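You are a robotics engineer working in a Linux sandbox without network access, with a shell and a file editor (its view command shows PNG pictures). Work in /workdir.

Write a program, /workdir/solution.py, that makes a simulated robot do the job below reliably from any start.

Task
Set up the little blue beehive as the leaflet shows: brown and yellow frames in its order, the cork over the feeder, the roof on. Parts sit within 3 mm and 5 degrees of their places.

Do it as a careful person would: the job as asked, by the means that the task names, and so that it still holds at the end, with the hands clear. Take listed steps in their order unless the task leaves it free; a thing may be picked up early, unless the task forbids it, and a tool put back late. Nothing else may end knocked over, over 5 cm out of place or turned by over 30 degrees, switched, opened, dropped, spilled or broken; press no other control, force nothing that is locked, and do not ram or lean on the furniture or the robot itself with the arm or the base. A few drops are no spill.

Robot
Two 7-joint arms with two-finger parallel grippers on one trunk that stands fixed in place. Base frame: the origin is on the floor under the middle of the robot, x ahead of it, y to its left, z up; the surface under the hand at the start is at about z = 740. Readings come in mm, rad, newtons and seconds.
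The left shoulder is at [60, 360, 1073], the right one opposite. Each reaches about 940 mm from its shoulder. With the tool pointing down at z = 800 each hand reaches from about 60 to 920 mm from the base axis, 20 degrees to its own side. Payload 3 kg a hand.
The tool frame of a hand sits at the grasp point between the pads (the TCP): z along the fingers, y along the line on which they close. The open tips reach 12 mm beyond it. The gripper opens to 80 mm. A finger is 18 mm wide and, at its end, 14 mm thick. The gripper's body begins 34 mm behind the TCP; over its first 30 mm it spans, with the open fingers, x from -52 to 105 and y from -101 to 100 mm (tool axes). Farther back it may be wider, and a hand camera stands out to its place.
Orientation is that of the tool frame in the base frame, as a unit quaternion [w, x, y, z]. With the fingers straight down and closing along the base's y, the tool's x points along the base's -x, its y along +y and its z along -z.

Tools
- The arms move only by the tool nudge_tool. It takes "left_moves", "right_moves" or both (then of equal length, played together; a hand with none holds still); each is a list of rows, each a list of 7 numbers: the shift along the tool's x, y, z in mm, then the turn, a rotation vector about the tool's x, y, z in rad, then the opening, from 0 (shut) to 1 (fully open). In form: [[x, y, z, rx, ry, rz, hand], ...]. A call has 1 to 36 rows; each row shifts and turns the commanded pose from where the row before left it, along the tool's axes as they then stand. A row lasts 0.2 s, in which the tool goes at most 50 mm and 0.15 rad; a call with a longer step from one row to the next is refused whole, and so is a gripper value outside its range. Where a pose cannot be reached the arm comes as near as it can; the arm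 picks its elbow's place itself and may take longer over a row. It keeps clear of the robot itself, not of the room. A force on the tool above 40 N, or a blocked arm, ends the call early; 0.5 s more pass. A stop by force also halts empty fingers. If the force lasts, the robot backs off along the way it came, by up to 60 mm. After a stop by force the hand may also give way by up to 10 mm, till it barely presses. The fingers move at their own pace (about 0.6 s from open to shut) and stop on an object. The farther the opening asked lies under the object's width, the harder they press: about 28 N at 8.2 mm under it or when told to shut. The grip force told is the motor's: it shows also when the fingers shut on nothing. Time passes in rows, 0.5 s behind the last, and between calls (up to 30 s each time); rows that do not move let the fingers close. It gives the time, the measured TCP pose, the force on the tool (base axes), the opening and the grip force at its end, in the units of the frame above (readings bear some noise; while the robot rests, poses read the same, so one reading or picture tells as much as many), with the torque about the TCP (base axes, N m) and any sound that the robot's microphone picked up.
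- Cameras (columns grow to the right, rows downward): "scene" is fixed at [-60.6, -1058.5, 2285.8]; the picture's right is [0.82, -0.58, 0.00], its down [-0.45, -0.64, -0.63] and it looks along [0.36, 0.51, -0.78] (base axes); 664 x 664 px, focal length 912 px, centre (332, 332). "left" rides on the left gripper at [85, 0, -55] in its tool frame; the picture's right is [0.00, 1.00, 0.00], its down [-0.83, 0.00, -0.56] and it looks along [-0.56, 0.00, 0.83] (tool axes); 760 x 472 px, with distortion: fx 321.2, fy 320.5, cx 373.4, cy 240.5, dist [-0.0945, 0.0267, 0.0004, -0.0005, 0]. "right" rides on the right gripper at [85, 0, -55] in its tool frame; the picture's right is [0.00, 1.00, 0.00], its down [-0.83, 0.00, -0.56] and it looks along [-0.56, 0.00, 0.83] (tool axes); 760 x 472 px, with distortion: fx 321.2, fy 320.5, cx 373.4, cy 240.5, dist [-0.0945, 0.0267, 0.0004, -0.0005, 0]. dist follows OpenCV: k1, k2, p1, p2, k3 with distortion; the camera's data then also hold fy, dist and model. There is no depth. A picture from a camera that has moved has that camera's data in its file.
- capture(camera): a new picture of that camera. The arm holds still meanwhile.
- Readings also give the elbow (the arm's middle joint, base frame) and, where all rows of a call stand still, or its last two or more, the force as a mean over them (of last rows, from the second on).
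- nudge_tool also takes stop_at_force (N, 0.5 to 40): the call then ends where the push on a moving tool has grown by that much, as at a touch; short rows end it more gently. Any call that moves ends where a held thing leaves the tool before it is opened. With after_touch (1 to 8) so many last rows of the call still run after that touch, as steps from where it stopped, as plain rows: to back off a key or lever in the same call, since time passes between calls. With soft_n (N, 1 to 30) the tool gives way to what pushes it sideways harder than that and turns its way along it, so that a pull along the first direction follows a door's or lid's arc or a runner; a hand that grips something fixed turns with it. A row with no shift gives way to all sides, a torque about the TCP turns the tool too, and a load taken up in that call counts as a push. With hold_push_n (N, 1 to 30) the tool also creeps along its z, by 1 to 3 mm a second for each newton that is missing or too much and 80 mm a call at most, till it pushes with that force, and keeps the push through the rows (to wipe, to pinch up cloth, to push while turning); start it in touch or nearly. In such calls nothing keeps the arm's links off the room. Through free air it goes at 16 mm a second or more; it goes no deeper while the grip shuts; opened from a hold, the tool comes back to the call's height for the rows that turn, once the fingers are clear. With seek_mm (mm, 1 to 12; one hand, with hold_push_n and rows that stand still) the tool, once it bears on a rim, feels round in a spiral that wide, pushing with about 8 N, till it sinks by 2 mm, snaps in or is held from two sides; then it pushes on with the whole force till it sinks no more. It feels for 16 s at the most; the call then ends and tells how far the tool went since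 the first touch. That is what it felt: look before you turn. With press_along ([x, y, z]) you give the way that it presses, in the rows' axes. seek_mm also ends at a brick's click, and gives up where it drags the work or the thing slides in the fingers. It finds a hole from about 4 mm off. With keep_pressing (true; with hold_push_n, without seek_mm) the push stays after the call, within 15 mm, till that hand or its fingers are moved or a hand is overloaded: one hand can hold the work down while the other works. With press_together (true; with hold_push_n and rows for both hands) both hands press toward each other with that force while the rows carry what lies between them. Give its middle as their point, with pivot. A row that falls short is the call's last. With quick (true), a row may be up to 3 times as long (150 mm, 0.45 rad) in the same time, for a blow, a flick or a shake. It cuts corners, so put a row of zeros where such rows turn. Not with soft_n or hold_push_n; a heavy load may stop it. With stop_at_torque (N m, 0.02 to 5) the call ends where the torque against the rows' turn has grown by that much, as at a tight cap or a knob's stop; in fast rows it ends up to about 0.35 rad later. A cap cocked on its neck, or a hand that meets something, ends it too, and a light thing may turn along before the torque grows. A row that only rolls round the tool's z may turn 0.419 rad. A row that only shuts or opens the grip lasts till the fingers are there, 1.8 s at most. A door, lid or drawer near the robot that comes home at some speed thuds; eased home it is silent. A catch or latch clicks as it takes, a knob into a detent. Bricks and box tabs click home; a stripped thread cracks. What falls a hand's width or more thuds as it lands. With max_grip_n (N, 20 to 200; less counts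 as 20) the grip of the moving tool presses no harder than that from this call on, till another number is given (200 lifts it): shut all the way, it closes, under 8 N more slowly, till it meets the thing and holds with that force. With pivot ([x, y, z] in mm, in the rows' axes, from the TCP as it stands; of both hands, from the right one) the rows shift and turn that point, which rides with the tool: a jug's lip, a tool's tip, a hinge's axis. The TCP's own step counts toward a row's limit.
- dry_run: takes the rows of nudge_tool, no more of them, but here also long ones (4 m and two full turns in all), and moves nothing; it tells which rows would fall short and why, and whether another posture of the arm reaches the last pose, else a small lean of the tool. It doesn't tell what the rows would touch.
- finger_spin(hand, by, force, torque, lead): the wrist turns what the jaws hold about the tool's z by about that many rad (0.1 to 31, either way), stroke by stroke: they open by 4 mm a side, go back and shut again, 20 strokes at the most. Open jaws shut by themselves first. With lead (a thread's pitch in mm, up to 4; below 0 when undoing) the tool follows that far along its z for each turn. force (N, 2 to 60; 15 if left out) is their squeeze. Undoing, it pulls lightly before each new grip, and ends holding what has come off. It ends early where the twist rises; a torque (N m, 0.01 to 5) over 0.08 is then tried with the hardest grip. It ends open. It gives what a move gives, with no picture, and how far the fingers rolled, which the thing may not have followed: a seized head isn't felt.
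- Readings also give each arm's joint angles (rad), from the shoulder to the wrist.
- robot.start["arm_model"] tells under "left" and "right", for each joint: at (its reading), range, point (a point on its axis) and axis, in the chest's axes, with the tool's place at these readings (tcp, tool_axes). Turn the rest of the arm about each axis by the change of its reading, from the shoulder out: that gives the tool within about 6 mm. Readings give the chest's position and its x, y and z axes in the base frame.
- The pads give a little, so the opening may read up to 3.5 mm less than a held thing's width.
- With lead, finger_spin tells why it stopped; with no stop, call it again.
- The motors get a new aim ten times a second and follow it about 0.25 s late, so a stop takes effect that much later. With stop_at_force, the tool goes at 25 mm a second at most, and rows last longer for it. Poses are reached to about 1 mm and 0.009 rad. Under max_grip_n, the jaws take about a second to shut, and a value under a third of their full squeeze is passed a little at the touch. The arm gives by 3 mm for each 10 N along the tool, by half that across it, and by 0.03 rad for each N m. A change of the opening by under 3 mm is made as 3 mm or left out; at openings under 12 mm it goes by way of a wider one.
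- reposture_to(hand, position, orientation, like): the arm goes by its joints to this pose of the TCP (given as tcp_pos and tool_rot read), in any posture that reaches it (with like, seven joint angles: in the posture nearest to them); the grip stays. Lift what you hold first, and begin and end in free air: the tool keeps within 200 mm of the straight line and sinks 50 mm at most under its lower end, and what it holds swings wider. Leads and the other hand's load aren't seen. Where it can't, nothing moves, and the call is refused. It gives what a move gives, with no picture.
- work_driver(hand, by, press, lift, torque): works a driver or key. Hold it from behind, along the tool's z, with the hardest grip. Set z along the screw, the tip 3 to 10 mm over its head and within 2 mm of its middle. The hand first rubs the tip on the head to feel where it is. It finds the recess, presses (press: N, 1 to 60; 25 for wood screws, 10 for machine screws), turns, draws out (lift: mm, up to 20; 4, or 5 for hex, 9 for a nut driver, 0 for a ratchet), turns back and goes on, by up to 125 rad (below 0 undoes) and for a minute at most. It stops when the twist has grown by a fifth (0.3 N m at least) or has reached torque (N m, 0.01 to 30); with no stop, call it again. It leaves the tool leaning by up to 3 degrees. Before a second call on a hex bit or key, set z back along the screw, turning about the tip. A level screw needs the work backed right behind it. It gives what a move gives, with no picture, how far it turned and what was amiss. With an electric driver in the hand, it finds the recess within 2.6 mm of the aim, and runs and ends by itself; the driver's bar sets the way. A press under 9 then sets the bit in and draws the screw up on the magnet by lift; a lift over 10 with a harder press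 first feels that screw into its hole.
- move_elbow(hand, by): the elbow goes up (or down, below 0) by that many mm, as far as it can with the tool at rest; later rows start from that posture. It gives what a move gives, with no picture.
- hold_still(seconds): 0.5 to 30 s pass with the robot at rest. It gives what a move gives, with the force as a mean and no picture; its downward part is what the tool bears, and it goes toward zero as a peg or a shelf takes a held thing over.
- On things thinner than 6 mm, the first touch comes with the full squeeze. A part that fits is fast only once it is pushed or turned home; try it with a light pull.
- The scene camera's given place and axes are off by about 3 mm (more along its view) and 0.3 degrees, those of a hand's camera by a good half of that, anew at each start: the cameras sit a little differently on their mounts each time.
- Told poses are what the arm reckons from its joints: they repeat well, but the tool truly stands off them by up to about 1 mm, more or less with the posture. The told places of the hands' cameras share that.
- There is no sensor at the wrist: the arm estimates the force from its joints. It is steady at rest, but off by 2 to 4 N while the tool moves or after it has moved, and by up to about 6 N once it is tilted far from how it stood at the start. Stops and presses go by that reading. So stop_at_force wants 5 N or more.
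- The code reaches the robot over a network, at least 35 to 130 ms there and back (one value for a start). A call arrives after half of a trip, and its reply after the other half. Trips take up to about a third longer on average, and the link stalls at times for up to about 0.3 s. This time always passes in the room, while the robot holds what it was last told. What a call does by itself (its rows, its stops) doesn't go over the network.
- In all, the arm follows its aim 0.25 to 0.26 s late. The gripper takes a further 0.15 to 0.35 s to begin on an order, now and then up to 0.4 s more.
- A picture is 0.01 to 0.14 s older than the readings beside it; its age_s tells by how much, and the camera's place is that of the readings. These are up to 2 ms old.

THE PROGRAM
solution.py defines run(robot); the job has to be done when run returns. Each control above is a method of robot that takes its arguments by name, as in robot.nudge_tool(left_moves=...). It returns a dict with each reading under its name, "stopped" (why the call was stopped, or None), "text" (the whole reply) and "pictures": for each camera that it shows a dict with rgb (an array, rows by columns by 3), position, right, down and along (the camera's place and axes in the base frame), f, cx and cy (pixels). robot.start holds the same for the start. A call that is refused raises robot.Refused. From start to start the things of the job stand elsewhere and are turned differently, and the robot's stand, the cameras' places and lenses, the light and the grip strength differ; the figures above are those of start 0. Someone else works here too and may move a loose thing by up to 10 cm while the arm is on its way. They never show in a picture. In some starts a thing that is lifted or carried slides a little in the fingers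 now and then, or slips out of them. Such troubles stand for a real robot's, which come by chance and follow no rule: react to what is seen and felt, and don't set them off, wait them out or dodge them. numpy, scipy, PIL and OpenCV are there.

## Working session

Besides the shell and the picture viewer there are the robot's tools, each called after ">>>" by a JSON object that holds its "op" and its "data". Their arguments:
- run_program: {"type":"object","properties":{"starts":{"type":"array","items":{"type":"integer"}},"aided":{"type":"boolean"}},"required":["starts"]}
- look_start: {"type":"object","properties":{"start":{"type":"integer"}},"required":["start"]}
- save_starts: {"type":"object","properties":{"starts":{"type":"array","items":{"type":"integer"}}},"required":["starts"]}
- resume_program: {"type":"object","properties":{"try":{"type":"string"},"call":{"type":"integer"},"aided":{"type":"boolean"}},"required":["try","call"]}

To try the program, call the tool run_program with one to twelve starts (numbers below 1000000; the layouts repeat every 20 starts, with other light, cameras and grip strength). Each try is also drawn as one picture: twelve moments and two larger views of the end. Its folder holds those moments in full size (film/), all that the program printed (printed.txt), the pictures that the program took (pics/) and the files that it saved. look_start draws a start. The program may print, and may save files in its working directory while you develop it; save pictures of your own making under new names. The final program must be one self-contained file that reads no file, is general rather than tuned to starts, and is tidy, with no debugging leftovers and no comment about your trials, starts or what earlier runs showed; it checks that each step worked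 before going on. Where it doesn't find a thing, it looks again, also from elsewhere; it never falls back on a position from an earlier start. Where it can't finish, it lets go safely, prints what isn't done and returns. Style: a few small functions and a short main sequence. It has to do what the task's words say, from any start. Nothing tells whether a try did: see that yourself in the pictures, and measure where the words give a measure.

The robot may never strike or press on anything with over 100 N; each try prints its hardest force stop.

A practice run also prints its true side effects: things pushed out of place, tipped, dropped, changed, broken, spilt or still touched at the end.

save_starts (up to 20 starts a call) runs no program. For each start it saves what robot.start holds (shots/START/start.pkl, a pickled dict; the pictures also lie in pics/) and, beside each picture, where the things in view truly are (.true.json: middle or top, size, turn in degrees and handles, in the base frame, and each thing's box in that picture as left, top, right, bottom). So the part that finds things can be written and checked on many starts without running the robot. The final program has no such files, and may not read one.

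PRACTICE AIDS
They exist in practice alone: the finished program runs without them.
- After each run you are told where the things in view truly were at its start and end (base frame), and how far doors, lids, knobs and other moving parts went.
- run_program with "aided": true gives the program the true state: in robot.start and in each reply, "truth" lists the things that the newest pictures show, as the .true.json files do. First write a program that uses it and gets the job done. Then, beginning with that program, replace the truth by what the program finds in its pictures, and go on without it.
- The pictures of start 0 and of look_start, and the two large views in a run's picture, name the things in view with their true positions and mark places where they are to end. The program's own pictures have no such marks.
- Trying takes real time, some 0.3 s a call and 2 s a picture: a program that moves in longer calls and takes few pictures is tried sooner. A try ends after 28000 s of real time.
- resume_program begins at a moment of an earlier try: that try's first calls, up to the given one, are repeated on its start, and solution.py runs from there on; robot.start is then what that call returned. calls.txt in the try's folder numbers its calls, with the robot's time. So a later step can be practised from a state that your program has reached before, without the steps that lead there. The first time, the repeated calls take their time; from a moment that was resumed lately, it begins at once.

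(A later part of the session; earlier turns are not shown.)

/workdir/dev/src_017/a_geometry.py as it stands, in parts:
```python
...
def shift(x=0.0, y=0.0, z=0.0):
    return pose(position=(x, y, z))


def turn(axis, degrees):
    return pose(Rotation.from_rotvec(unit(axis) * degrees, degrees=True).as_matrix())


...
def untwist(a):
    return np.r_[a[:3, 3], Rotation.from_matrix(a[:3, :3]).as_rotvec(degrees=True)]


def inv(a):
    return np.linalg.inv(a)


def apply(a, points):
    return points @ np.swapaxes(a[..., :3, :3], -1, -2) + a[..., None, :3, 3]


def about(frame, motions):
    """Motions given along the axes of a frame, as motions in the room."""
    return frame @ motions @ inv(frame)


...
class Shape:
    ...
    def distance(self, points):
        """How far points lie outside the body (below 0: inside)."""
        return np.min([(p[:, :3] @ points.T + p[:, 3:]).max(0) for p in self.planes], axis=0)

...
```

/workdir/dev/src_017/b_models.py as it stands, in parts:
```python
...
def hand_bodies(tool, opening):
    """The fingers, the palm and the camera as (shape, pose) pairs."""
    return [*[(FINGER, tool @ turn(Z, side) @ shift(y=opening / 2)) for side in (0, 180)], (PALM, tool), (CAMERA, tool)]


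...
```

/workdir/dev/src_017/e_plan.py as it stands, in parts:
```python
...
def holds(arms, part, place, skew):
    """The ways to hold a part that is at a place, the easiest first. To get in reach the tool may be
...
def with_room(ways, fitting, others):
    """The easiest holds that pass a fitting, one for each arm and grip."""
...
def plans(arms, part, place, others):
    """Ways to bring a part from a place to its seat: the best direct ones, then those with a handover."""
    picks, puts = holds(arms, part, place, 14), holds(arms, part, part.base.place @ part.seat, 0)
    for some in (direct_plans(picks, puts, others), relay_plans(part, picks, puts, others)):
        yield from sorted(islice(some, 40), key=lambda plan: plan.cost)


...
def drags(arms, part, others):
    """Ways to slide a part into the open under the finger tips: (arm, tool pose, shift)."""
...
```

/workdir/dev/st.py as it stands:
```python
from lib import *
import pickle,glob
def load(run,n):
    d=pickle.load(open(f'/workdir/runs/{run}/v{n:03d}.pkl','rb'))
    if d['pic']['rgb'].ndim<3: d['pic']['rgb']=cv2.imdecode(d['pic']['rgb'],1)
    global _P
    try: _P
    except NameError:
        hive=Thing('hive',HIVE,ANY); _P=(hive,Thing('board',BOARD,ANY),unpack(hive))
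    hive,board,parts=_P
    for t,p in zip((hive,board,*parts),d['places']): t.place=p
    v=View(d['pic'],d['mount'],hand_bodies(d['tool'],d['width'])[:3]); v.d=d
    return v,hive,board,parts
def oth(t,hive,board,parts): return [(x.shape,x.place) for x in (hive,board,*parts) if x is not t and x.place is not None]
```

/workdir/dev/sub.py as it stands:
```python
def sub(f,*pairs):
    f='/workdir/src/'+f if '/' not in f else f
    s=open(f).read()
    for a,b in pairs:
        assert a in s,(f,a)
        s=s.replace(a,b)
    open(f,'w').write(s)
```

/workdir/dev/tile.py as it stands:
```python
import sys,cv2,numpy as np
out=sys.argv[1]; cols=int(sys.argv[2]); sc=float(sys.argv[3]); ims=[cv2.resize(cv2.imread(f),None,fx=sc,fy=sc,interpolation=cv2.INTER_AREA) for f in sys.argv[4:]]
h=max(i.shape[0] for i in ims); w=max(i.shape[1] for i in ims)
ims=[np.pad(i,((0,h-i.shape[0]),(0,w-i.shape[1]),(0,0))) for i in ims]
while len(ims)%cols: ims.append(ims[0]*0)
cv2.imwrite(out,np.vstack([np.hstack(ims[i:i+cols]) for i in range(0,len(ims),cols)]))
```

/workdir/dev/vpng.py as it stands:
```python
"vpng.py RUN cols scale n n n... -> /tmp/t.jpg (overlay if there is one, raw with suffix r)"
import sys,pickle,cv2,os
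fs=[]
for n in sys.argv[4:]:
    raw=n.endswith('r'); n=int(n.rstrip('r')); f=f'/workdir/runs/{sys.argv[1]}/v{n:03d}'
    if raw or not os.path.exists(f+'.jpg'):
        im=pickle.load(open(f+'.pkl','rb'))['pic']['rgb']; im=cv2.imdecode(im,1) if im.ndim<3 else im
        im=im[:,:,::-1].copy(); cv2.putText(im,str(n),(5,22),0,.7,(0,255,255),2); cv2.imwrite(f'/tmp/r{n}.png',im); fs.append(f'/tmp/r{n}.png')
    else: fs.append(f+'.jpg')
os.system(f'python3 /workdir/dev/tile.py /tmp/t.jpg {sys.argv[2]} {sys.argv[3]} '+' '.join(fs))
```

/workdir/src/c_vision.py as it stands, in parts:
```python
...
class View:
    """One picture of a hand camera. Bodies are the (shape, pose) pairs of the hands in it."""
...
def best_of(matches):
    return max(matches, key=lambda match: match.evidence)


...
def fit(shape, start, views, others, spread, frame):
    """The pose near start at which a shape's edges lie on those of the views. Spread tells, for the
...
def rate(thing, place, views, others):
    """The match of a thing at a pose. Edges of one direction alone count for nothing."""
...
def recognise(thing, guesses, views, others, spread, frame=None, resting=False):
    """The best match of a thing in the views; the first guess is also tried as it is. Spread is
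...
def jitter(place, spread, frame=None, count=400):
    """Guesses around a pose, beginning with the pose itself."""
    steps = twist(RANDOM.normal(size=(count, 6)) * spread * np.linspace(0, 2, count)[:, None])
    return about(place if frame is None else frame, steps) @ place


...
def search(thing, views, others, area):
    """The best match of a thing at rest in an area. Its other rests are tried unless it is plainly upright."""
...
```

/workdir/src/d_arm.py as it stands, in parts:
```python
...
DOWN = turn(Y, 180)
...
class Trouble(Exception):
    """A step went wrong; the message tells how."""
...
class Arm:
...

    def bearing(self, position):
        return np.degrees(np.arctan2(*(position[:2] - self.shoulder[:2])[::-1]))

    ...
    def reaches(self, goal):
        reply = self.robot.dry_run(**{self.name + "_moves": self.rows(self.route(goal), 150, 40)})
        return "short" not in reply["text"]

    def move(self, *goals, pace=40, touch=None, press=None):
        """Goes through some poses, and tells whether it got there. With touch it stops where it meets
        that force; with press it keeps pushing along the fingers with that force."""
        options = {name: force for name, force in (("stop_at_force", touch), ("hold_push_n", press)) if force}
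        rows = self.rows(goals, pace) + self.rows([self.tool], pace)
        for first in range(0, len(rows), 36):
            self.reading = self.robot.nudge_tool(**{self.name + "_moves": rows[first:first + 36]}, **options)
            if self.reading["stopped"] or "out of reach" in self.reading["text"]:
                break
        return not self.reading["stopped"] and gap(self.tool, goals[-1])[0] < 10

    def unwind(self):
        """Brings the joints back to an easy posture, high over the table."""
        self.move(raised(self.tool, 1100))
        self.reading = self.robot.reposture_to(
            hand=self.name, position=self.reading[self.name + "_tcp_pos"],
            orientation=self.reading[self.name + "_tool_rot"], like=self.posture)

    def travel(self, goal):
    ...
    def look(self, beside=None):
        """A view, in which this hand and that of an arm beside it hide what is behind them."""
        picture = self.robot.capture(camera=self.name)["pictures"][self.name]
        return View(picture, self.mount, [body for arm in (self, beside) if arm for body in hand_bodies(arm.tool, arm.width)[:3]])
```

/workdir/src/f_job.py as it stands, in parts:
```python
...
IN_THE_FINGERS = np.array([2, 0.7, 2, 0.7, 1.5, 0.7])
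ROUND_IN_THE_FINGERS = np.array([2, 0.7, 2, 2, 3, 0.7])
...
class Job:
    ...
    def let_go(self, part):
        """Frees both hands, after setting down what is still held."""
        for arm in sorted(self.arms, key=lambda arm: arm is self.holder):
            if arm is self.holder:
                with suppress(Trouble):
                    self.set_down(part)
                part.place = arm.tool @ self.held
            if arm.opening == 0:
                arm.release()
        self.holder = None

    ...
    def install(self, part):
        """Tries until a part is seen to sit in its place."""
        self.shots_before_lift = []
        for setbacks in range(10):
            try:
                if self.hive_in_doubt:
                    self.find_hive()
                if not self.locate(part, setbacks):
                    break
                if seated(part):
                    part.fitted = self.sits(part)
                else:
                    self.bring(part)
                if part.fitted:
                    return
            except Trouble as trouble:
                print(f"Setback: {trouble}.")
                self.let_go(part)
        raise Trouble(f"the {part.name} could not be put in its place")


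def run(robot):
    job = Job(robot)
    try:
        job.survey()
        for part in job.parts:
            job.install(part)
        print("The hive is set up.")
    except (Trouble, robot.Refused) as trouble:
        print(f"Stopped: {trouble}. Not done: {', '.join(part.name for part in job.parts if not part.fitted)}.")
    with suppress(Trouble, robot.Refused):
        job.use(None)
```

```bash
cd /workdir/dev; ./lg 018_start4 "v76 SITS|v74 SITS" 62 "follow hive" | cut -c1-140; python3 vpng.py 018_start4 3 0.66 81 82 84 88 97 99
```

```text
#245 v76 SITS brownF q0.50/582 [707.6 35.4 824.2] tilt 0 err [-0.4 -0.6 1.2] [-0. -0. 0.1 -0.2 0. -0.]
#250 v78 LOCATE yellowF q0.53/803 [795.8 -275.3 803.6] tilt 1 err [0.8 -0.3 0.6] 
#252 PLAN r c4.1 at[19. 0. 100.] w16 tilt22 wr-52 st571 rise0 > r c6.2 at[19. 0. 100.] w16 tilt21 wr-84 st682 rise9 
#255 v79 follow yellowF q0.35/182 moved [0. 0. 0.] err [0.8 -0.3 0.6]
#257 SEIZED width 15.0 q3 [-0.597, 0.915, 0.813]
#260 v80 follow yellowF FALSE q0.08/181 moved [0. 0. 0.] err [4.3 -0. 2.6]
#262 STOP row 2 (right): touch 8
#263 v81 follow yellowF FALSE q0.09/182 moved [0. 0. 0.] err [5.2 0.2 3.3]
#263 at18 [0.1 -0.9 60.2 -0.2 -0.2 -0.1] top [-0.2 -0.6] high 60.4 F [-0.6, -2.8, 0.8]
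#265 v82 follow yellowF FALSE q0.09/181 moved [0. 0. 0.] err [5.3 0. 3.6]
#267 STOP row 2 (right): touch 8
#268 v83 follow yellowF FALSE q0.13/181 moved [0. 0. 0.] err [5.2 0.6 4.1]
#268 at18 [0. 0.5 60. -0.1 -0.1 0.1] top [-0.1 0.6] high 60.1 F [2.4, -2.4, 0.2]
#270 v84 follow yellowF FALSE q0.10/181 moved [0. 0. 0.] err [5.1 0.5 3.8]
#272 STOP row 2 (right): touch 8
#273 v85 follow yellowF FALSE q0.13/181 moved [0. 0. 0.] err [6.5 0.4 3.7]
#273 at18 [0.4 1.4 59.6 -0.1 -0.1 -0.1] top [0.3 1.5] high 59.7 F [0.0, -1.6, -0.6]
#275 v86 follow yellowF FALSE q0.08/181 moved [0. 0. 0.] err [6.9 0.3 4.5]
#277 STOP row 2 (right): touch 8
#278 v87 follow yellowF FALSE q0.13/181 moved [0. 0. 0.] err [6.9 1. 4.4]
#278 at18 [0. -0.1 59.3 -0.1 -0.2 0.1] top [-0.3 0.] high 59.5 F [1.9, -1.7, 0.8]
#280 v88 follow yellowF FALSE q0.08/181 moved [0. 0. 0.] err [6.2 0.5 4.2]
#282 STOP row 2 (right): touch 8
#283 v89 follow yellowF FALSE q0.10/181 moved [0. 0. 0.] err [6.9 0.6 4.5]
#283 at18 [-0.2 -0.1 59.4 0.4 -0.2 -0.1] top [-0.5 -0.7] high 59.7 F [3.1, 0.0, -0.7]
#285 v90 follow yellowF FALSE q0.07/181 moved [0. 0. 0.] err [6.7 0.3 3.8]
#287 STOP row 2 (right): touch 8
#288 v91 follow yellowF FALSE q0.05/181 moved [0. 0. 0.] err [10. -0. 7.4]
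#288 at18 [1.1 -1.3 72.3 -0.3 -0.2 0.4] top [0.8 -0.9] high 72.6 F [0.1, -3.6, 0.7]
#290 v92 follow yellowF FALSE q0.06/181 moved [0. 0. 0.] err [10.3 -0.1 6.]
#292 STOP row 2 (right): touch 8
#293 v93 follow yellowF FALSE q0.06/181 moved [0. 0. 0.] err [12.3 -0.2 7.1]
#293 at18 [1.1 1.1 71.1 0.3 0.1 -0.1] top [1.2 0.7] high 71.2 F [0.4, -3.8, 0.5]
#295 v94 follow yellowF FALSE q0.05/181 moved [0. 0. 0.] err [11.9 0.9 7.5]
#297 STOP row 2 (right): touch 8
#298 v95 follow yellowF FALSE q0.08/181 moved [0. 0. 0.] err [14.2 0.7 7.1]
#298 at18 [2. -1.4 70.1 -0.1 -0.1 -0.1] top [1.8 -1.3] high 70.2 F [0.6, -0.6, -1.6]
#300 v96 follow yellowF FALSE q0.06/181 moved [0. 0. 0.] err [13.5 0.7 6.9]
#300 TROUBLE in put the yellowF does not go in
#302 v97 follow yellowF FALSE q0.07/181 moved [0. 0. 0.] err [13.8 0.3 7.2]
#304 v98 follow yellowF FALSE q0.07/181 moved [0. 0. 0.] err [13.9 -0.2 7.6]
#305 STOP row 3 (right): touch 8
#305 SET DOWN [797.9 -275.2 913.6]
#321 v104 LOCATE yellowF q0.47/948 [795.1 -275.7 852.9] tilt 46 err [1.1 -0.7 -0.1] 
#323 PLAN r c9.6 at[36. 0. 99.] w16 tilt6 wr-51 st701 rise0 > r c8.6 at[36. 0. 99.] w16 tilt35 wr-85 st638 rise11 
#325 v105 follow yellowF q0.26/187 moved [0. 0.1 0.] err [1.2 -0.6 -0.1]
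#327 SEIZED width 15.0 q3 [-0.358, 1.093, 0.873]
#330 v106 follow yellowF q0.39/170 moved [-0.1 -0.2 -0.2] err [0.3 0.7 0.9]
#333 v107 follow yellowF q0.28/63 moved [0. -0. -0.1] err [0.8 0.4 1.1]
#333 at18 [-0.6 0.6 -0.9 0.1 -0. 0.] top [-0.7 0.4] high -0.8 F [-1.3, -2.8, 0.3]
#336 v108 follow yellowF q0.31/36 moved [0. 0. 0.] err [0.7 0. 0.9]
#336 at11 [-1.2 0.1 0.1 -0.3 0.3 0.1] top [-0.6 0.5] high 0.5 F [1.1, -2.9, 1.3]
#343 v110 SITS yellowF q0.53/533 [706.3 159. 824.2] tilt 1 err [0.3 -1. 1.2] [-0.5 -0.5 0.5 -0.8 -0.2 0.5]
#348 v112 LOCATE yellowF q0.54/857 [795.8 -315.1 804.] tilt 1 err [0.8 -0.1 1.] 
#350 PLAN r c2.3 at[2. 0. 98.] w16 tilt14 wr-49 st608 rise0 > r c3.9 at[2. 0. 98.] w16 tilt14 wr-80 st674 rise9 
#353 v113 follow yellowF q0.46/182 moved [-0. 0. 0.] err [0.8 -0.1 1.]
#355 SEIZED width 15.0 q3 [-0.267, 0.778, 0.374]
#358 DROPPED yellowF 3 11 [754.2 -128.1 1005.9] [46.2 -187. 254.1]
#360 TROUBLE in set_down the yellowF has slipped out of the fingers
#380 v122 LOCATE yellowF q0.47/1200 [831.7 -106.6 796.7] tilt 180 err [0.7 -0.6 -0.3] 
#385 PLAN r c15.0 at[39. 0. -1.] w12.6 tilt30 wr-41 st678 rise0 > l c3.4 at[2. 0. 100.] w16 tilt14 wr67 st679 rise7 RELAY
#388 v123 follow yellowF q0.26/111 moved [-0. 0.1 0.] err [0.6 -0.5 -0.3]
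```

View /tmp/t.jpg

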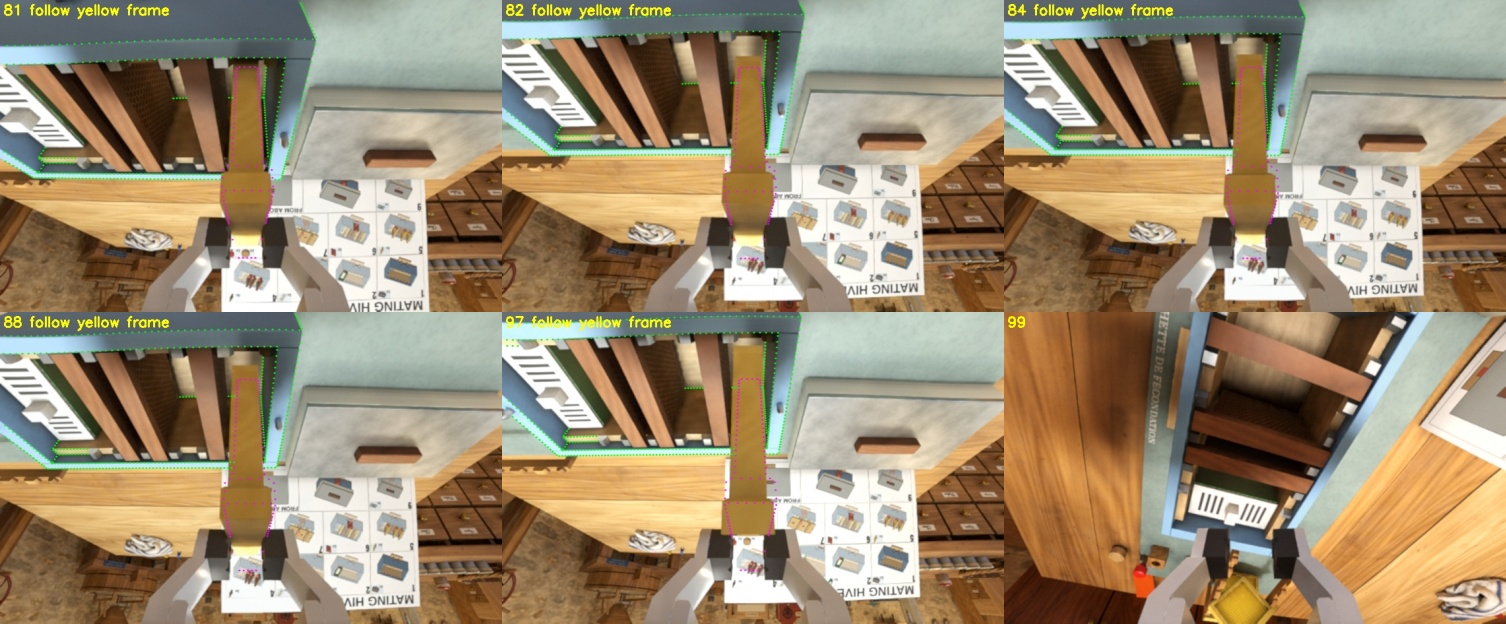

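```bash
cd /workdir/dev; export OMP_NUM_THREADS=1; cat > t24.py <<'E'
"in-hand views with poor matches: what does the wider search find?"
from st import *
import re
from multiprocessing import Pool
np.set_printoptions(suppress=True,precision=1,linewidth=200)
NAME={'feeder': 'hive feeder', 'cork': 'cork bung', 'roof':'hive roof','brown frame': 'brown comb frame', 'yellow frame': 'yellow foundation frame'}
def cases(d,qmax=.33):
    run=d.split('/')[-1]; L=open(d+'/log.txt').read().split('\n'); held=0; out=[]
    for l in L:
        if 'SEIZED' in l: held=1; seen=0
        if re.search('SITS|LOCATE|DROPPED|slipped|left the tool|SET DOWN',l): held=0
        m=re.search(r'v(\d+) follow (\D+?) (FALSE)? ?q([\d.]+)/(\d+)',l)
        if held and m and m[2].strip() not in ('hive','board') and float(m[4])<qmax and int(m[5])>60 and seen<4: out.append((run,int(m[1]),m[2].strip())); seen+=1
    return out
def setup(run,n,name):
    try: d2=pickle.load(open(f'/workdir/runs/{run}/v{n+1:03d}.pkl','rb'))
    except Exception: return
    v,hive,board,parts=load(run,n); tool=v.d['tool']
    if v.d['width']<1: return
    for t,p in zip(parts,d2['places'][2:]): t.place=p
    t=min((p for p in parts if p.name==name),key=lambda p:np.linalg.norm(p.middle-tool[:3,3]))
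    if t.shape.distance(apply(inv(t.place)@tool,np.array([0,0,8.])))[0]>8: return
    tr=[np.array(x['centre']) for x in v.d['truth'] if x['name']==NAME.get(t.name,t.name) and 'centre' in x]
    if not tr: return
    err=lambda p: tool[:3,:3].T@min((apply(p,t.shape.middle)[0]-x for x in tr),key=np.linalg.norm)
    if np.linalg.norm(err(t.place))>30: return
    return v,t,oth(t,hive,board,parts),tool,err
def one(c):
    s=setup(*c)
    if not s: return
    v,t,o,tool,err=s; sp=ROUND_IN_THE_FINGERS if t.round else IN_THE_FINGERS; loose=sp*(sp>1)
    m0=rate(t,t.place,[v],o); far=recognise(t,jitter(t.place,4*loose,tool,800),[v],o,loose,tool)
    return c,m0.quality,m0.shown,np.linalg.norm(err(t.place)),far.quality,far.shown,np.linalg.norm(err(far.place)),untwist(about(inv(tool),far.place@inv(t.place)))[[0,2,4]]
if __name__=='__main__':
    C=[c for d in sorted(glob.glob('/workdir/runs/01[24568]_start*')) for c in cases(d)]
    with Pool(2) as p: R=[r for r in p.map(one,C,1) if r]
    pickle.dump(R,open('/tmp/t24.pkl','wb')); print(len(C),len(R))
    for r in R:
        if r[3]>2.8 or r[6]>2.8: print(r[0][0][1:3]+'_'+r[0][0][9:],r[0][1],r[0][2][:6],'q%.2f/%.0f e%.1f -> q%.2f/%.0f e%.1f'%r[1:7],r[7])
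E
time timeout 570 python3 t24.py
```

```text
203 174
12_1 108 queen  q0.23/143 e3.5 -> q0.33/140 e1.9 [ 1.  -1.1  0.7]
12_13 43 brown  q0.21/193 e4.5 -> q0.35/189 e7.5 [ 7.3 -3.4 -4.3]
12_13 66 yellow q0.18/93 e2.7 -> q0.25/136 e17.3 [  0.6   0.4 -16.2]
12_13 124 cork q0.17/195 e2.8 -> q0.28/198 e0.6 [ 1.6 -1.8  0.9]
12_13 131 queen  q0.24/168 e3.5 -> q0.34/166 e1.7 [ 1.3 -1.3  1.1]
12_13 132 queen  q0.25/129 e3.6 -> q0.35/131 e1.7 [ 1.9 -1.6  0.9]
12_13 133 queen  q0.22/108 e3.6 -> q0.35/105 e1.6 [ 1.3 -1.4  0.8]
12_13 134 queen  q0.19/108 e3.7 -> q0.32/110 e1.7 [ 1.5 -1.7  0.8]
12_14 46 brown  q0.10/193 e6.0 -> q0.28/186 e5.3 [13.2  8.1 -8.3]
12_14 49 brown  q0.32/182 e21.9 -> q0.32/182 e22.0 [ 0. -0.  0.]
12_15 44 brown  q0.15/146 e28.9 -> q0.28/171 e28.1 [-3.3  0.1 -2.1]
12_15 45 brown  q0.20/147 e27.0 -> q0.21/171 e27.8 [-0.9 -1.2 -1.3]
12_15 46 brown  q0.14/147 e26.9 -> q0.29/176 e3.2 [-1.  30.   6.1]
12_15 47 brown  q0.11/147 e27.2 -> q0.27/179 e0.8 [-4.  27.8  3. ]
12_15 131 cork q0.12/181 e3.2 -> q0.26/178 e1.4 [ 1.1 -1.6  1.3]
12_15 149 queen  q0.10/149 e2.1 -> q0.26/147 e3.1 [ 1.2 -0.5 -7.9]
12_2 80 yellow q0.17/194 e1.3 -> q0.25/192 e5.4 [2.9 3.4 3.5]
12_2 100 entran q0.25/187 e0.8 -> q0.25/152 e2.9 [-2.9  1.9  1.2]
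12_3 84 entran q0.18/219 e0.8 -> q0.00/0 e48.5 [-34.4  31.9  -2.8]
12_3 99 cork q0.20/183 e3.2 -> q0.29/179 e1.0 [ 1.6 -1.6  0.3]
12_4 91 entran q0.21/191 e0.5 -> q0.00/0 e56.4 [-41.8  36.8  -1.2]
12_4 111 cork q0.15/177 e3.1 -> q0.33/173 e0.8 [ 2.1 -2.4  1.2]
12_4 118 queen  q0.16/183 e2.9 -> q0.28/188 e0.9 [-0.1 -1.1  3.9]
12_4 119 queen  q0.12/145 e3.1 -> q0.20/146 e2.0 [-0.  -1.2  1.8]
12_4 120 queen  q0.06/125 e3.1 -> q0.21/123 e1.9 [-0.4 -1.3  3. ]
12_4 121 queen  q0.07/125 e3.4 -> q0.20/127 e1.4 [-0.2 -1.4  3.5]
12_5 108 queen  q0.13/160 e4.9 -> q0.23/163 e2.0 [ 2.1 -2.   0.6]
12_5 109 queen  q0.15/179 e5.0 -> q0.30/181 e1.3 [ 2.9 -2.3  1.4]
12_5 110 queen  q0.15/160 e4.4 -> q0.23/163 e1.9 [ 2.1 -1.8  0.3]
12_5 111 queen  q0.18/160 e5.1 -> q0.22/163 e2.5 [ 2.2 -1.4  0.4]
12_6 101 cork q0.18/177 e3.4 -> q0.30/173 e1.0 [ 2.1 -1.6  1.4]
12_6 109 queen  q0.22/147 e2.9 -> q0.29/146 e1.7 [ 1.1 -1.1 -1. ]
14_10 82 entran q0.20/214 e1.4 -> q0.00/0 e38.7 [-30.2  28.2   6.1]
14_10 106 queen  q0.19/184 e2.9 -> q0.32/186 e1.4 [-0.3  0.2 -3. ]
14_18 91 entran q0.13/218 e1.4 -> q0.00/0 e39.2 [-31.8  29.6   9.2]
14_19 109 entran q0.19/178 e0.4 -> q0.00/0 e47.0 [-34.9  31.2   0.4]
14_2 66 yellow q0.15/180 e1.2 -> q0.26/177 e16.1 [ 7.1 -3.4  8.1]
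14_2 104 entran q0.22/179 e1.1 -> q0.00/0 e39.4 [-33.1  29.4  11.8]
14_8 65 yellow q0.15/182 e4.9 -> q0.27/182 e15.6 [14.9 -5.8  2.5]
14_9 116 queen  q0.05/145 e1.5 -> q0.21/156 e25.2 [-20.5  13.1  -6.5]
15_12 311 yellow q0.32/302 e1.0 -> q0.37/293 e4.4 [ 3.8 -3.4  0.5]
15_14 134 yellow q0.11/175 e0.8 -> q0.29/141 e14.0 [ 9.9 -7.3  1.9]
15_14 142 entran q0.08/134 e5.2 -> q0.17/95 e5.4 [-1.  -0.2 -0.4]
16_20 96 entran q0.11/163 e1.4 -> q0.18/153 e3.4 [-3.3  1.2  1.5]
16_22 138 roof q0.12/471 e1.6 -> q0.25/484 e10.0 [-8.7  5.6 -0.3]
16_22 139 roof q0.12/465 e1.3 -> q0.21/490 e6.3 [-4.7  5.3 -0.6]
16_23 102 entran q0.13/217 e1.5 -> q0.07/22 e31.5 [-27.8  24.4  15.2]
16_25 82 entran q0.12/190 e0.2 -> q0.00/0 e32.7 [-27.2  24.4   9.1]
16_26 24 feeder q0.05/196 e1.1 -> q0.18/200 e3.9 [-2.8  0.8 -1. ]
16_27 90 entran q0.16/225 e1.9 -> q0.00/0 e37.8 [-32.   24.8   8.4]
18_1 97 yellow q0.32/323 e2.1 -> q0.38/322 e4.1 [ 1.8 -1.1  0.2]
18_4 80 yellow q0.08/181 e5.1 -> q0.26/183 e1.0 [-0.8  0.6  5.1]
18_4 81 yellow q0.09/182 e6.2 -> q0.23/177 e21.3 [  6.3 -18.9   5.7]
18_4 82 yellow q0.09/181 e6.4 -> q0.33/222 e20.2 [  0.1 -14.7  15.1]
18_4 83 yellow q0.13/181 e6.7 -> q0.20/189 e12.5 [ 9.1 -9.3 -7.6]
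18_4 107 yellow q0.28/63 e1.4 -> q0.32/78 e28.4 [-17.9 -24.6   9.3]
18_6 76 brown  q0.09/205 e0.3 -> q0.37/171 e17.4 [22.3  0.9 -5.3]
real	0m44.628s
user	1m18.085s
sys	0m5.715s
```

```bash
cd /workdir/dev; export OMP_NUM_THREADS=1; cat > t25.py <<'E'
"pivot hypotheses on all in-hand views"
from t24 import *
def one(c):
    s=setup(*c)
    if not s: return
    v,t,o,tool,err=s; spread=ROUND_IN_THE_FINGERS if t.round else IN_THE_FINGERS
    def refit(start, play):
        match = rate(t, fit(t.shape, start, [v], o, play, tool), [v], o)
        strayed = untwist(about(inv(tool), match.place @ inv(start))) / spread
        return match._replace(borne=match.borne * np.exp(-strayed @ strayed / 25))
    m0=best_of([refit(t.place,spread/8),refit(t.place,spread)])
    ms=[refit(about(tool@shift(z=9),turn(Y,a))@t.place,spread) for a in (-10,-5,5,10)]; m=best_of(ms)
    ok=m.evidence > max(m0.evidence, 0) + 0.06 * m0.shown + 3
    return c,m0.quality,m0.shown,np.linalg.norm(err(m0.place)),m.quality,m.shown,np.linalg.norm(err(m.place)),untwist(about(inv(tool),m.place@inv(t.place)))[[0,2,4]],ok
if __name__=='__main__':
    C=[c for d in sorted(glob.glob('/workdir/runs/01[4568]_start*')) for c in cases(d,1) if 'frame' in c[2] or 'gate' in c[2]]
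    with Pool(2) as p: R=[r for r in p.map(one,C,1) if r]
    print(len(C),len(R))
    for r in R:
        if r[8] or r[4]>r[1]+.08: print(r[0][0][1:3]+'_'+r[0][0][9:],r[0][1],r[0][2][:6],'q%.2f/%.0f e%.1f -> q%.2f/%.0f e%.1f'%r[1:7],r[7],r[8])
E
time timeout 570 python3 t25.py
```

```text
740 623
14_10 72 yellow q0.19/103 e5.9 -> q0.41/96 e5.7 [-1.  -4.1  4.9] True
14_11 48 brown  q0.26/131 e4.0 -> q0.35/103 e8.3 [ 1.2 -0.  -4.3] False
14_11 64 yellow q0.28/127 e5.3 -> q0.37/138 e6.5 [ 0.7 -2.5 -5.6] True
14_11 72 yellow q0.26/126 e6.0 -> q0.39/98 e10.0 [ 2.1 -0.2 -9. ] True
14_9 72 yellow q0.24/126 e3.8 -> q0.36/92 e7.8 [ 0.8 -0.9 -4.7] True
15_19 107 yellow q0.22/128 e3.9 -> q0.43/100 e11.3 [ 1.9 -0.2 -9.3] True
16_20 69 yellow q0.30/130 e4.2 -> q0.41/95 e8.5 [ 1.4  0.7 -4. ] False
16_20 77 yellow q0.38/131 e4.0 -> q0.46/98 e6.4 [ 0.5 -2.3 -5.4] False
16_21 64 yellow q0.26/127 e5.9 -> q0.39/91 e11.2 [-0.6 -1.   9.3] True
16_23 68 brown  q0.17/133 e5.2 -> q0.31/98 e10.9 [-0.8 -0.6 10. ] False
16_23 84 yellow q0.23/134 e4.6 -> q0.33/85 e10.5 [-0.5 -0.9  9.2] False
16_23 92 yellow q0.27/133 e4.1 -> q0.38/98 e7.7 [ 1.3  0.2 -4.1] True
16_25 56 yellow q0.34/134 e8.9 -> q0.44/92 e8.5 [ 2.1  0.4 -8.8] False
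16_25 64 yellow q0.26/133 e3.3 -> q0.39/93 e8.0 [ 1.2  0.3 -4. ] True
16_25 72 yellow q0.33/132 e3.2 -> q0.41/97 e8.7 [ 1.1 -0.1 -4.3] False
16_27 82 yellow q0.28/127 e3.9 -> q0.38/100 e7.9 [ 1.1 -0.2 -4.2] True
16_32 102 yellow q0.24/124 e6.0 -> q0.32/123 e8.0 [ 1.7 -6.   3.1] True
16_39 68 yellow q0.18/126 e4.0 -> q0.38/84 e11.1 [-1.6 -2.5  9.4] True
16_39 76 yellow q0.27/128 e3.5 -> q0.39/85 e9.7 [-0.4 -0.8  9.5] True
18_1 130 yellow q0.40/333 e8.5 -> q0.46/368 e3.0 [ 0.5 -1.9 -6.2] True
18_13 108 yellow q0.42/170 e3.2 -> q0.56/107 e6.1 [ 0.7 -1.6 -5.4] False
18_4 80 yellow q0.13/187 e3.8 -> q0.29/183 e0.9 [-0.8  1.2  5. ] False
18_4 82 yellow q0.12/184 e5.0 -> q0.29/183 e1.7 [-0.1  0.6  5.2] False
18_4 107 yellow q0.30/63 e1.3 -> q0.44/72 e6.9 [-0.3 -0.7 -4.7] True
18_4 128 yellow q0.41/143 e2.0 -> q0.49/144 e5.0 [ 2.3 -1.5 -5.4] True
18_6 76 brown  q0.18/200 e2.3 -> q0.31/200 e2.1 [-1.   0.2  3.1] True
real	1m12.569s
user	2m13.748s
sys	0m5.512s
```

```bash
cd /workdir/dev; export OMP_NUM_THREADS=1; cat > t26.py <<'E'
"wedged frames: virtual drags, with and without moving the hive"
from st import *
import time
from multiprocessing import Pool
np.set_printoptions(suppress=True,precision=0,linewidth=200)
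class R: start=pickle.load(open('/workdir/shots/0/start.pkl','rb'))
arms=Arm(R,'left'),Arm(R,'right')
def one(a):
    run,n,k,move=a; _,hive,board,parts=load(run,n); t=parts[k]; m=about(hive.place,shift(*move))
    for p in (hive,*parts[:k]): p.place=m@p.place
    o=oth(t,hive,board,parts); s=f'{run} v{n} {move} {apply(inv(board.place),t.middle)[0]}:'
    for i in range(4):
        if next(plans(arms,t,t.place,o),None): return s+' PLAN'
        if with_room(holds(arms,t,t.place,14),fit_to_pick,o): return s+' FREE'
        d=next(drags(arms,t,o),None)
        if not d: return s+' stuck'
        s+=f' {d[2][:2]}'; t.place=shift(*d[2])@t.place
    return s
if __name__=='__main__':
    A=[(run,n,k,m) for run,n,k in (('018_start0',67,4),('018_start0',127,4),('018_start7',83,5),('018_start7',119,5)) for m in ((0,0),(0,40),(-28,28))]
    with Pool(2) as p: print('\n'.join(p.map(one,A,1)))
E
time timeout 570 python3 t26.py
```

```text
018_start0 v67 (0, 0) [  68. -159.   26.]: PLAN
018_start0 v67 (0, 40) [  68. -159.   26.]: PLAN
018_start0 v67 (-28, 28) [  68. -159.   26.]: PLAN
018_start0 v127 (0, 0) [  67. -157.    9.]: stuck
018_start0 v127 (0, 40) [  67. -157.    9.]: [21. 21.] [26. 15.] [26. 15.] [13.  7.]
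018_start0 v127 (-28, 28) [  67. -157.    9.]: FREE
018_start7 v83 (0, 0) [  69. -163.   26.]: [-13.  -8.] [13.  7.] [-13.  -8.] [13.  7.]
018_start7 v83 (0, 40) [  69. -163.   26.]: PLAN
018_start7 v83 (-28, 28) [  69. -163.   26.]: PLAN
018_start7 v119 (0, 0) [  61. -170.   11.]: stuck
018_start7 v119 (0, 40) [  61. -170.   11.]: [11. 11.] [30. 52.] [26. 15.] [52. 30.]
018_start7 v119 (-28, 28) [  61. -170.   11.]: [11. 11.] PLAN
real	1m41.234s
user	2m48.803s
sys	0m0.153s
```

```bash
cd /workdir/dev; python3 - <<'E'
from sub import sub
sub('d_arm.py',
('''    def bearing(self, position):''','''    def call(self, control, **arguments):
        try:
            return getattr(self.robot, control)(**arguments)
        except self.robot.Refused as refusal:
            raise Trouble(f"the {self.name} arm refused ({refusal})") from refusal

    def bearing(self, position):'''),
('self.robot.dry_run(**','self.call("dry_run", **'),
('self.robot.nudge_tool(**','self.call("nudge_tool", **'),
('''        self.reading = self.robot.reposture_to(
            hand=self.name, position=self.reading[self.name + "_tcp_pos"],
            orientation=self.reading[self.name + "_tool_rot"], like=self.posture)
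''','''        self.reading = self.call("reposture_to", hand=self.name, position=self.reading[self.name + "_tcp_pos"],
                                 orientation=self.reading[self.name + "_tool_rot"], like=self.posture)
'''),
('''        picture = self.robot.capture(camera=self.name)["pictures"][self.name]
        return View(picture, self.mount, [body for arm in (self, beside) if arm for body in hand_bodies(arm.tool, arm.width)[:3]])
''','''        hands = [body for arm in (self, beside) if arm for body in hand_bodies(arm.tool, arm.width)[:3]]
        return View(self.call("capture", camera=self.name)["pictures"][self.name], self.mount, hands)
'''))
sub('f_job.py',('except (Trouble, robot.Refused) as trouble:','except Trouble as trouble:'),('suppress(Trouble, robot.Refused)','suppress(Trouble)'))
E
cd ../src; awk 'length>120{print FILENAME":"FNR": "$0}' *.py; python3 -m pyflakes --version; python3 -m pycodestyle --version
```

```text
b_models.py:19:      *[box((x, x + 10), (-420, -350), (0, 20)) for x in (-74, -56)], *[box((-64, -56), (y, y + 8), (0, 20)) for y in (-420, -358)],
b_models.py:31: PLUG = Shape([rod((12.5, 30), (12.5, 44), (10.7, 46)), rod((7.5, 22), (7.5, 30)), rod((3, 0), (5, 6), (5, 22))], spacing=2)
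b_models.py:32: ROOF = Shape([box(79.6, 143.8, (35, 43)), *pair(box((72, 79.6), 143.8, (0, 35)), X), *pair(box(72, (136, 143.8), (0, 35)), Y),
b_models.py:130:         pinches([(x, 0, 82) for x in (-15.5, -17.5)], Y, 25, [0]), pinches([(-15, 0, 80)], Y, 25, range(-135, 0, 15), depth=7),
b_models.py:135:         *[pinches([(0, 22 * s, z) for z in (20, 40)], X, 6, range(-45, 46, 15), toward=-s * Y, roll=14) for s in (1, -1)],
c_vision.py:131:         maps = np.array([cv2.GaussianBlur(cv2.dilate(np.uint8(edges * self.tinted(thing.colour)), patch), (0, 0), blur / 2)
c_vision.py:138:             pixels, normals = self.outline(apply(places, edges[:, 0]), edges[:, 1] @ np.swapaxes(places[..., :3, :3], -1, -2))
c_vision.py:198:             lengths = thing.shape.spacing * np.linalg.norm(np.cross(directions, unit(points - view.camera[:3, 3])), axis=1)
c_vision.py:221:         return lambda places: np.concatenate([sum(j(some) for j in judges) for some in np.array_split(places, places.size // 16000 + 1)])
c_vision.py:236:     """1 for a thing that rests on something; less if it floats or sinks in, and 0 if it is a known thing of its kind."""
c_vision.py:268:     match = better(refit(thing.place, spread / 8), best_of(refit(shift(z=-drop) @ thing.place, spread) for drop in (0, *drops)))
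c_vision.py:295:     places[:, :3, 3] += busy_spots(thing, views, others, [*area[0], TABLE + height], [*area[1], MAT + 2 + height], count)
c_vision.py:313:     rests = [pose(thing.place[:3, :3]) @ a @ b @ shift(*-thing.shape.middle) for a, b in product(thing.turns, thing.rests)]
d_arm.py:76:         return self.eased(shift(*target[:2], height) @ turn(Z, self.bearing(target) + yaw) @ shift(-back) @ DOWN, target)
e_plan.py:37:             room = clearance(hand_bodies(tool, opening) + hand_bodies(tool @ APPROACH, opening), others, floor=short - 1.4)
e_plan.py:117:     columns = np.vstack([part.middle, (part.middle + apply(part.place, part.shape.bounds)) / 2])[:, None] + np.outer(range(60, -30, -1), Z)
e_plan.py:135:             if clearance([(part.shape, shift(*step[:2], 6) @ part.place) for step in np.linspace(0, way, 13)[1:]], others, 1, -1.5) > -1.5]
f_job.py:41:         return [(t.shape, t.place) for t in (self.hive, self.board, *self.parts) if t is not thing and t.place is not None]
f_job.py:46:             if part.place is not None and (thing is self.hive if part.fitted else thing is self.board and on_the_board(part)):
f_job.py:186:         """Looks for a part where it was last, where it was lifted and all over the table. Tells whether it was found."""
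f_job.py:225:         views, spreads = [arm.look(self.holder)], [part.play / 2] if self.holder else [part.play * LYING_STILL, part.play / 2]
f_job.py:266:         """Lowers a part by feel from stop to stop, aiming anew at each. Where it catches, it tries a little to the side."""
python3.13: No module named pyflakes
python3.13: No module named pycodestyle
```

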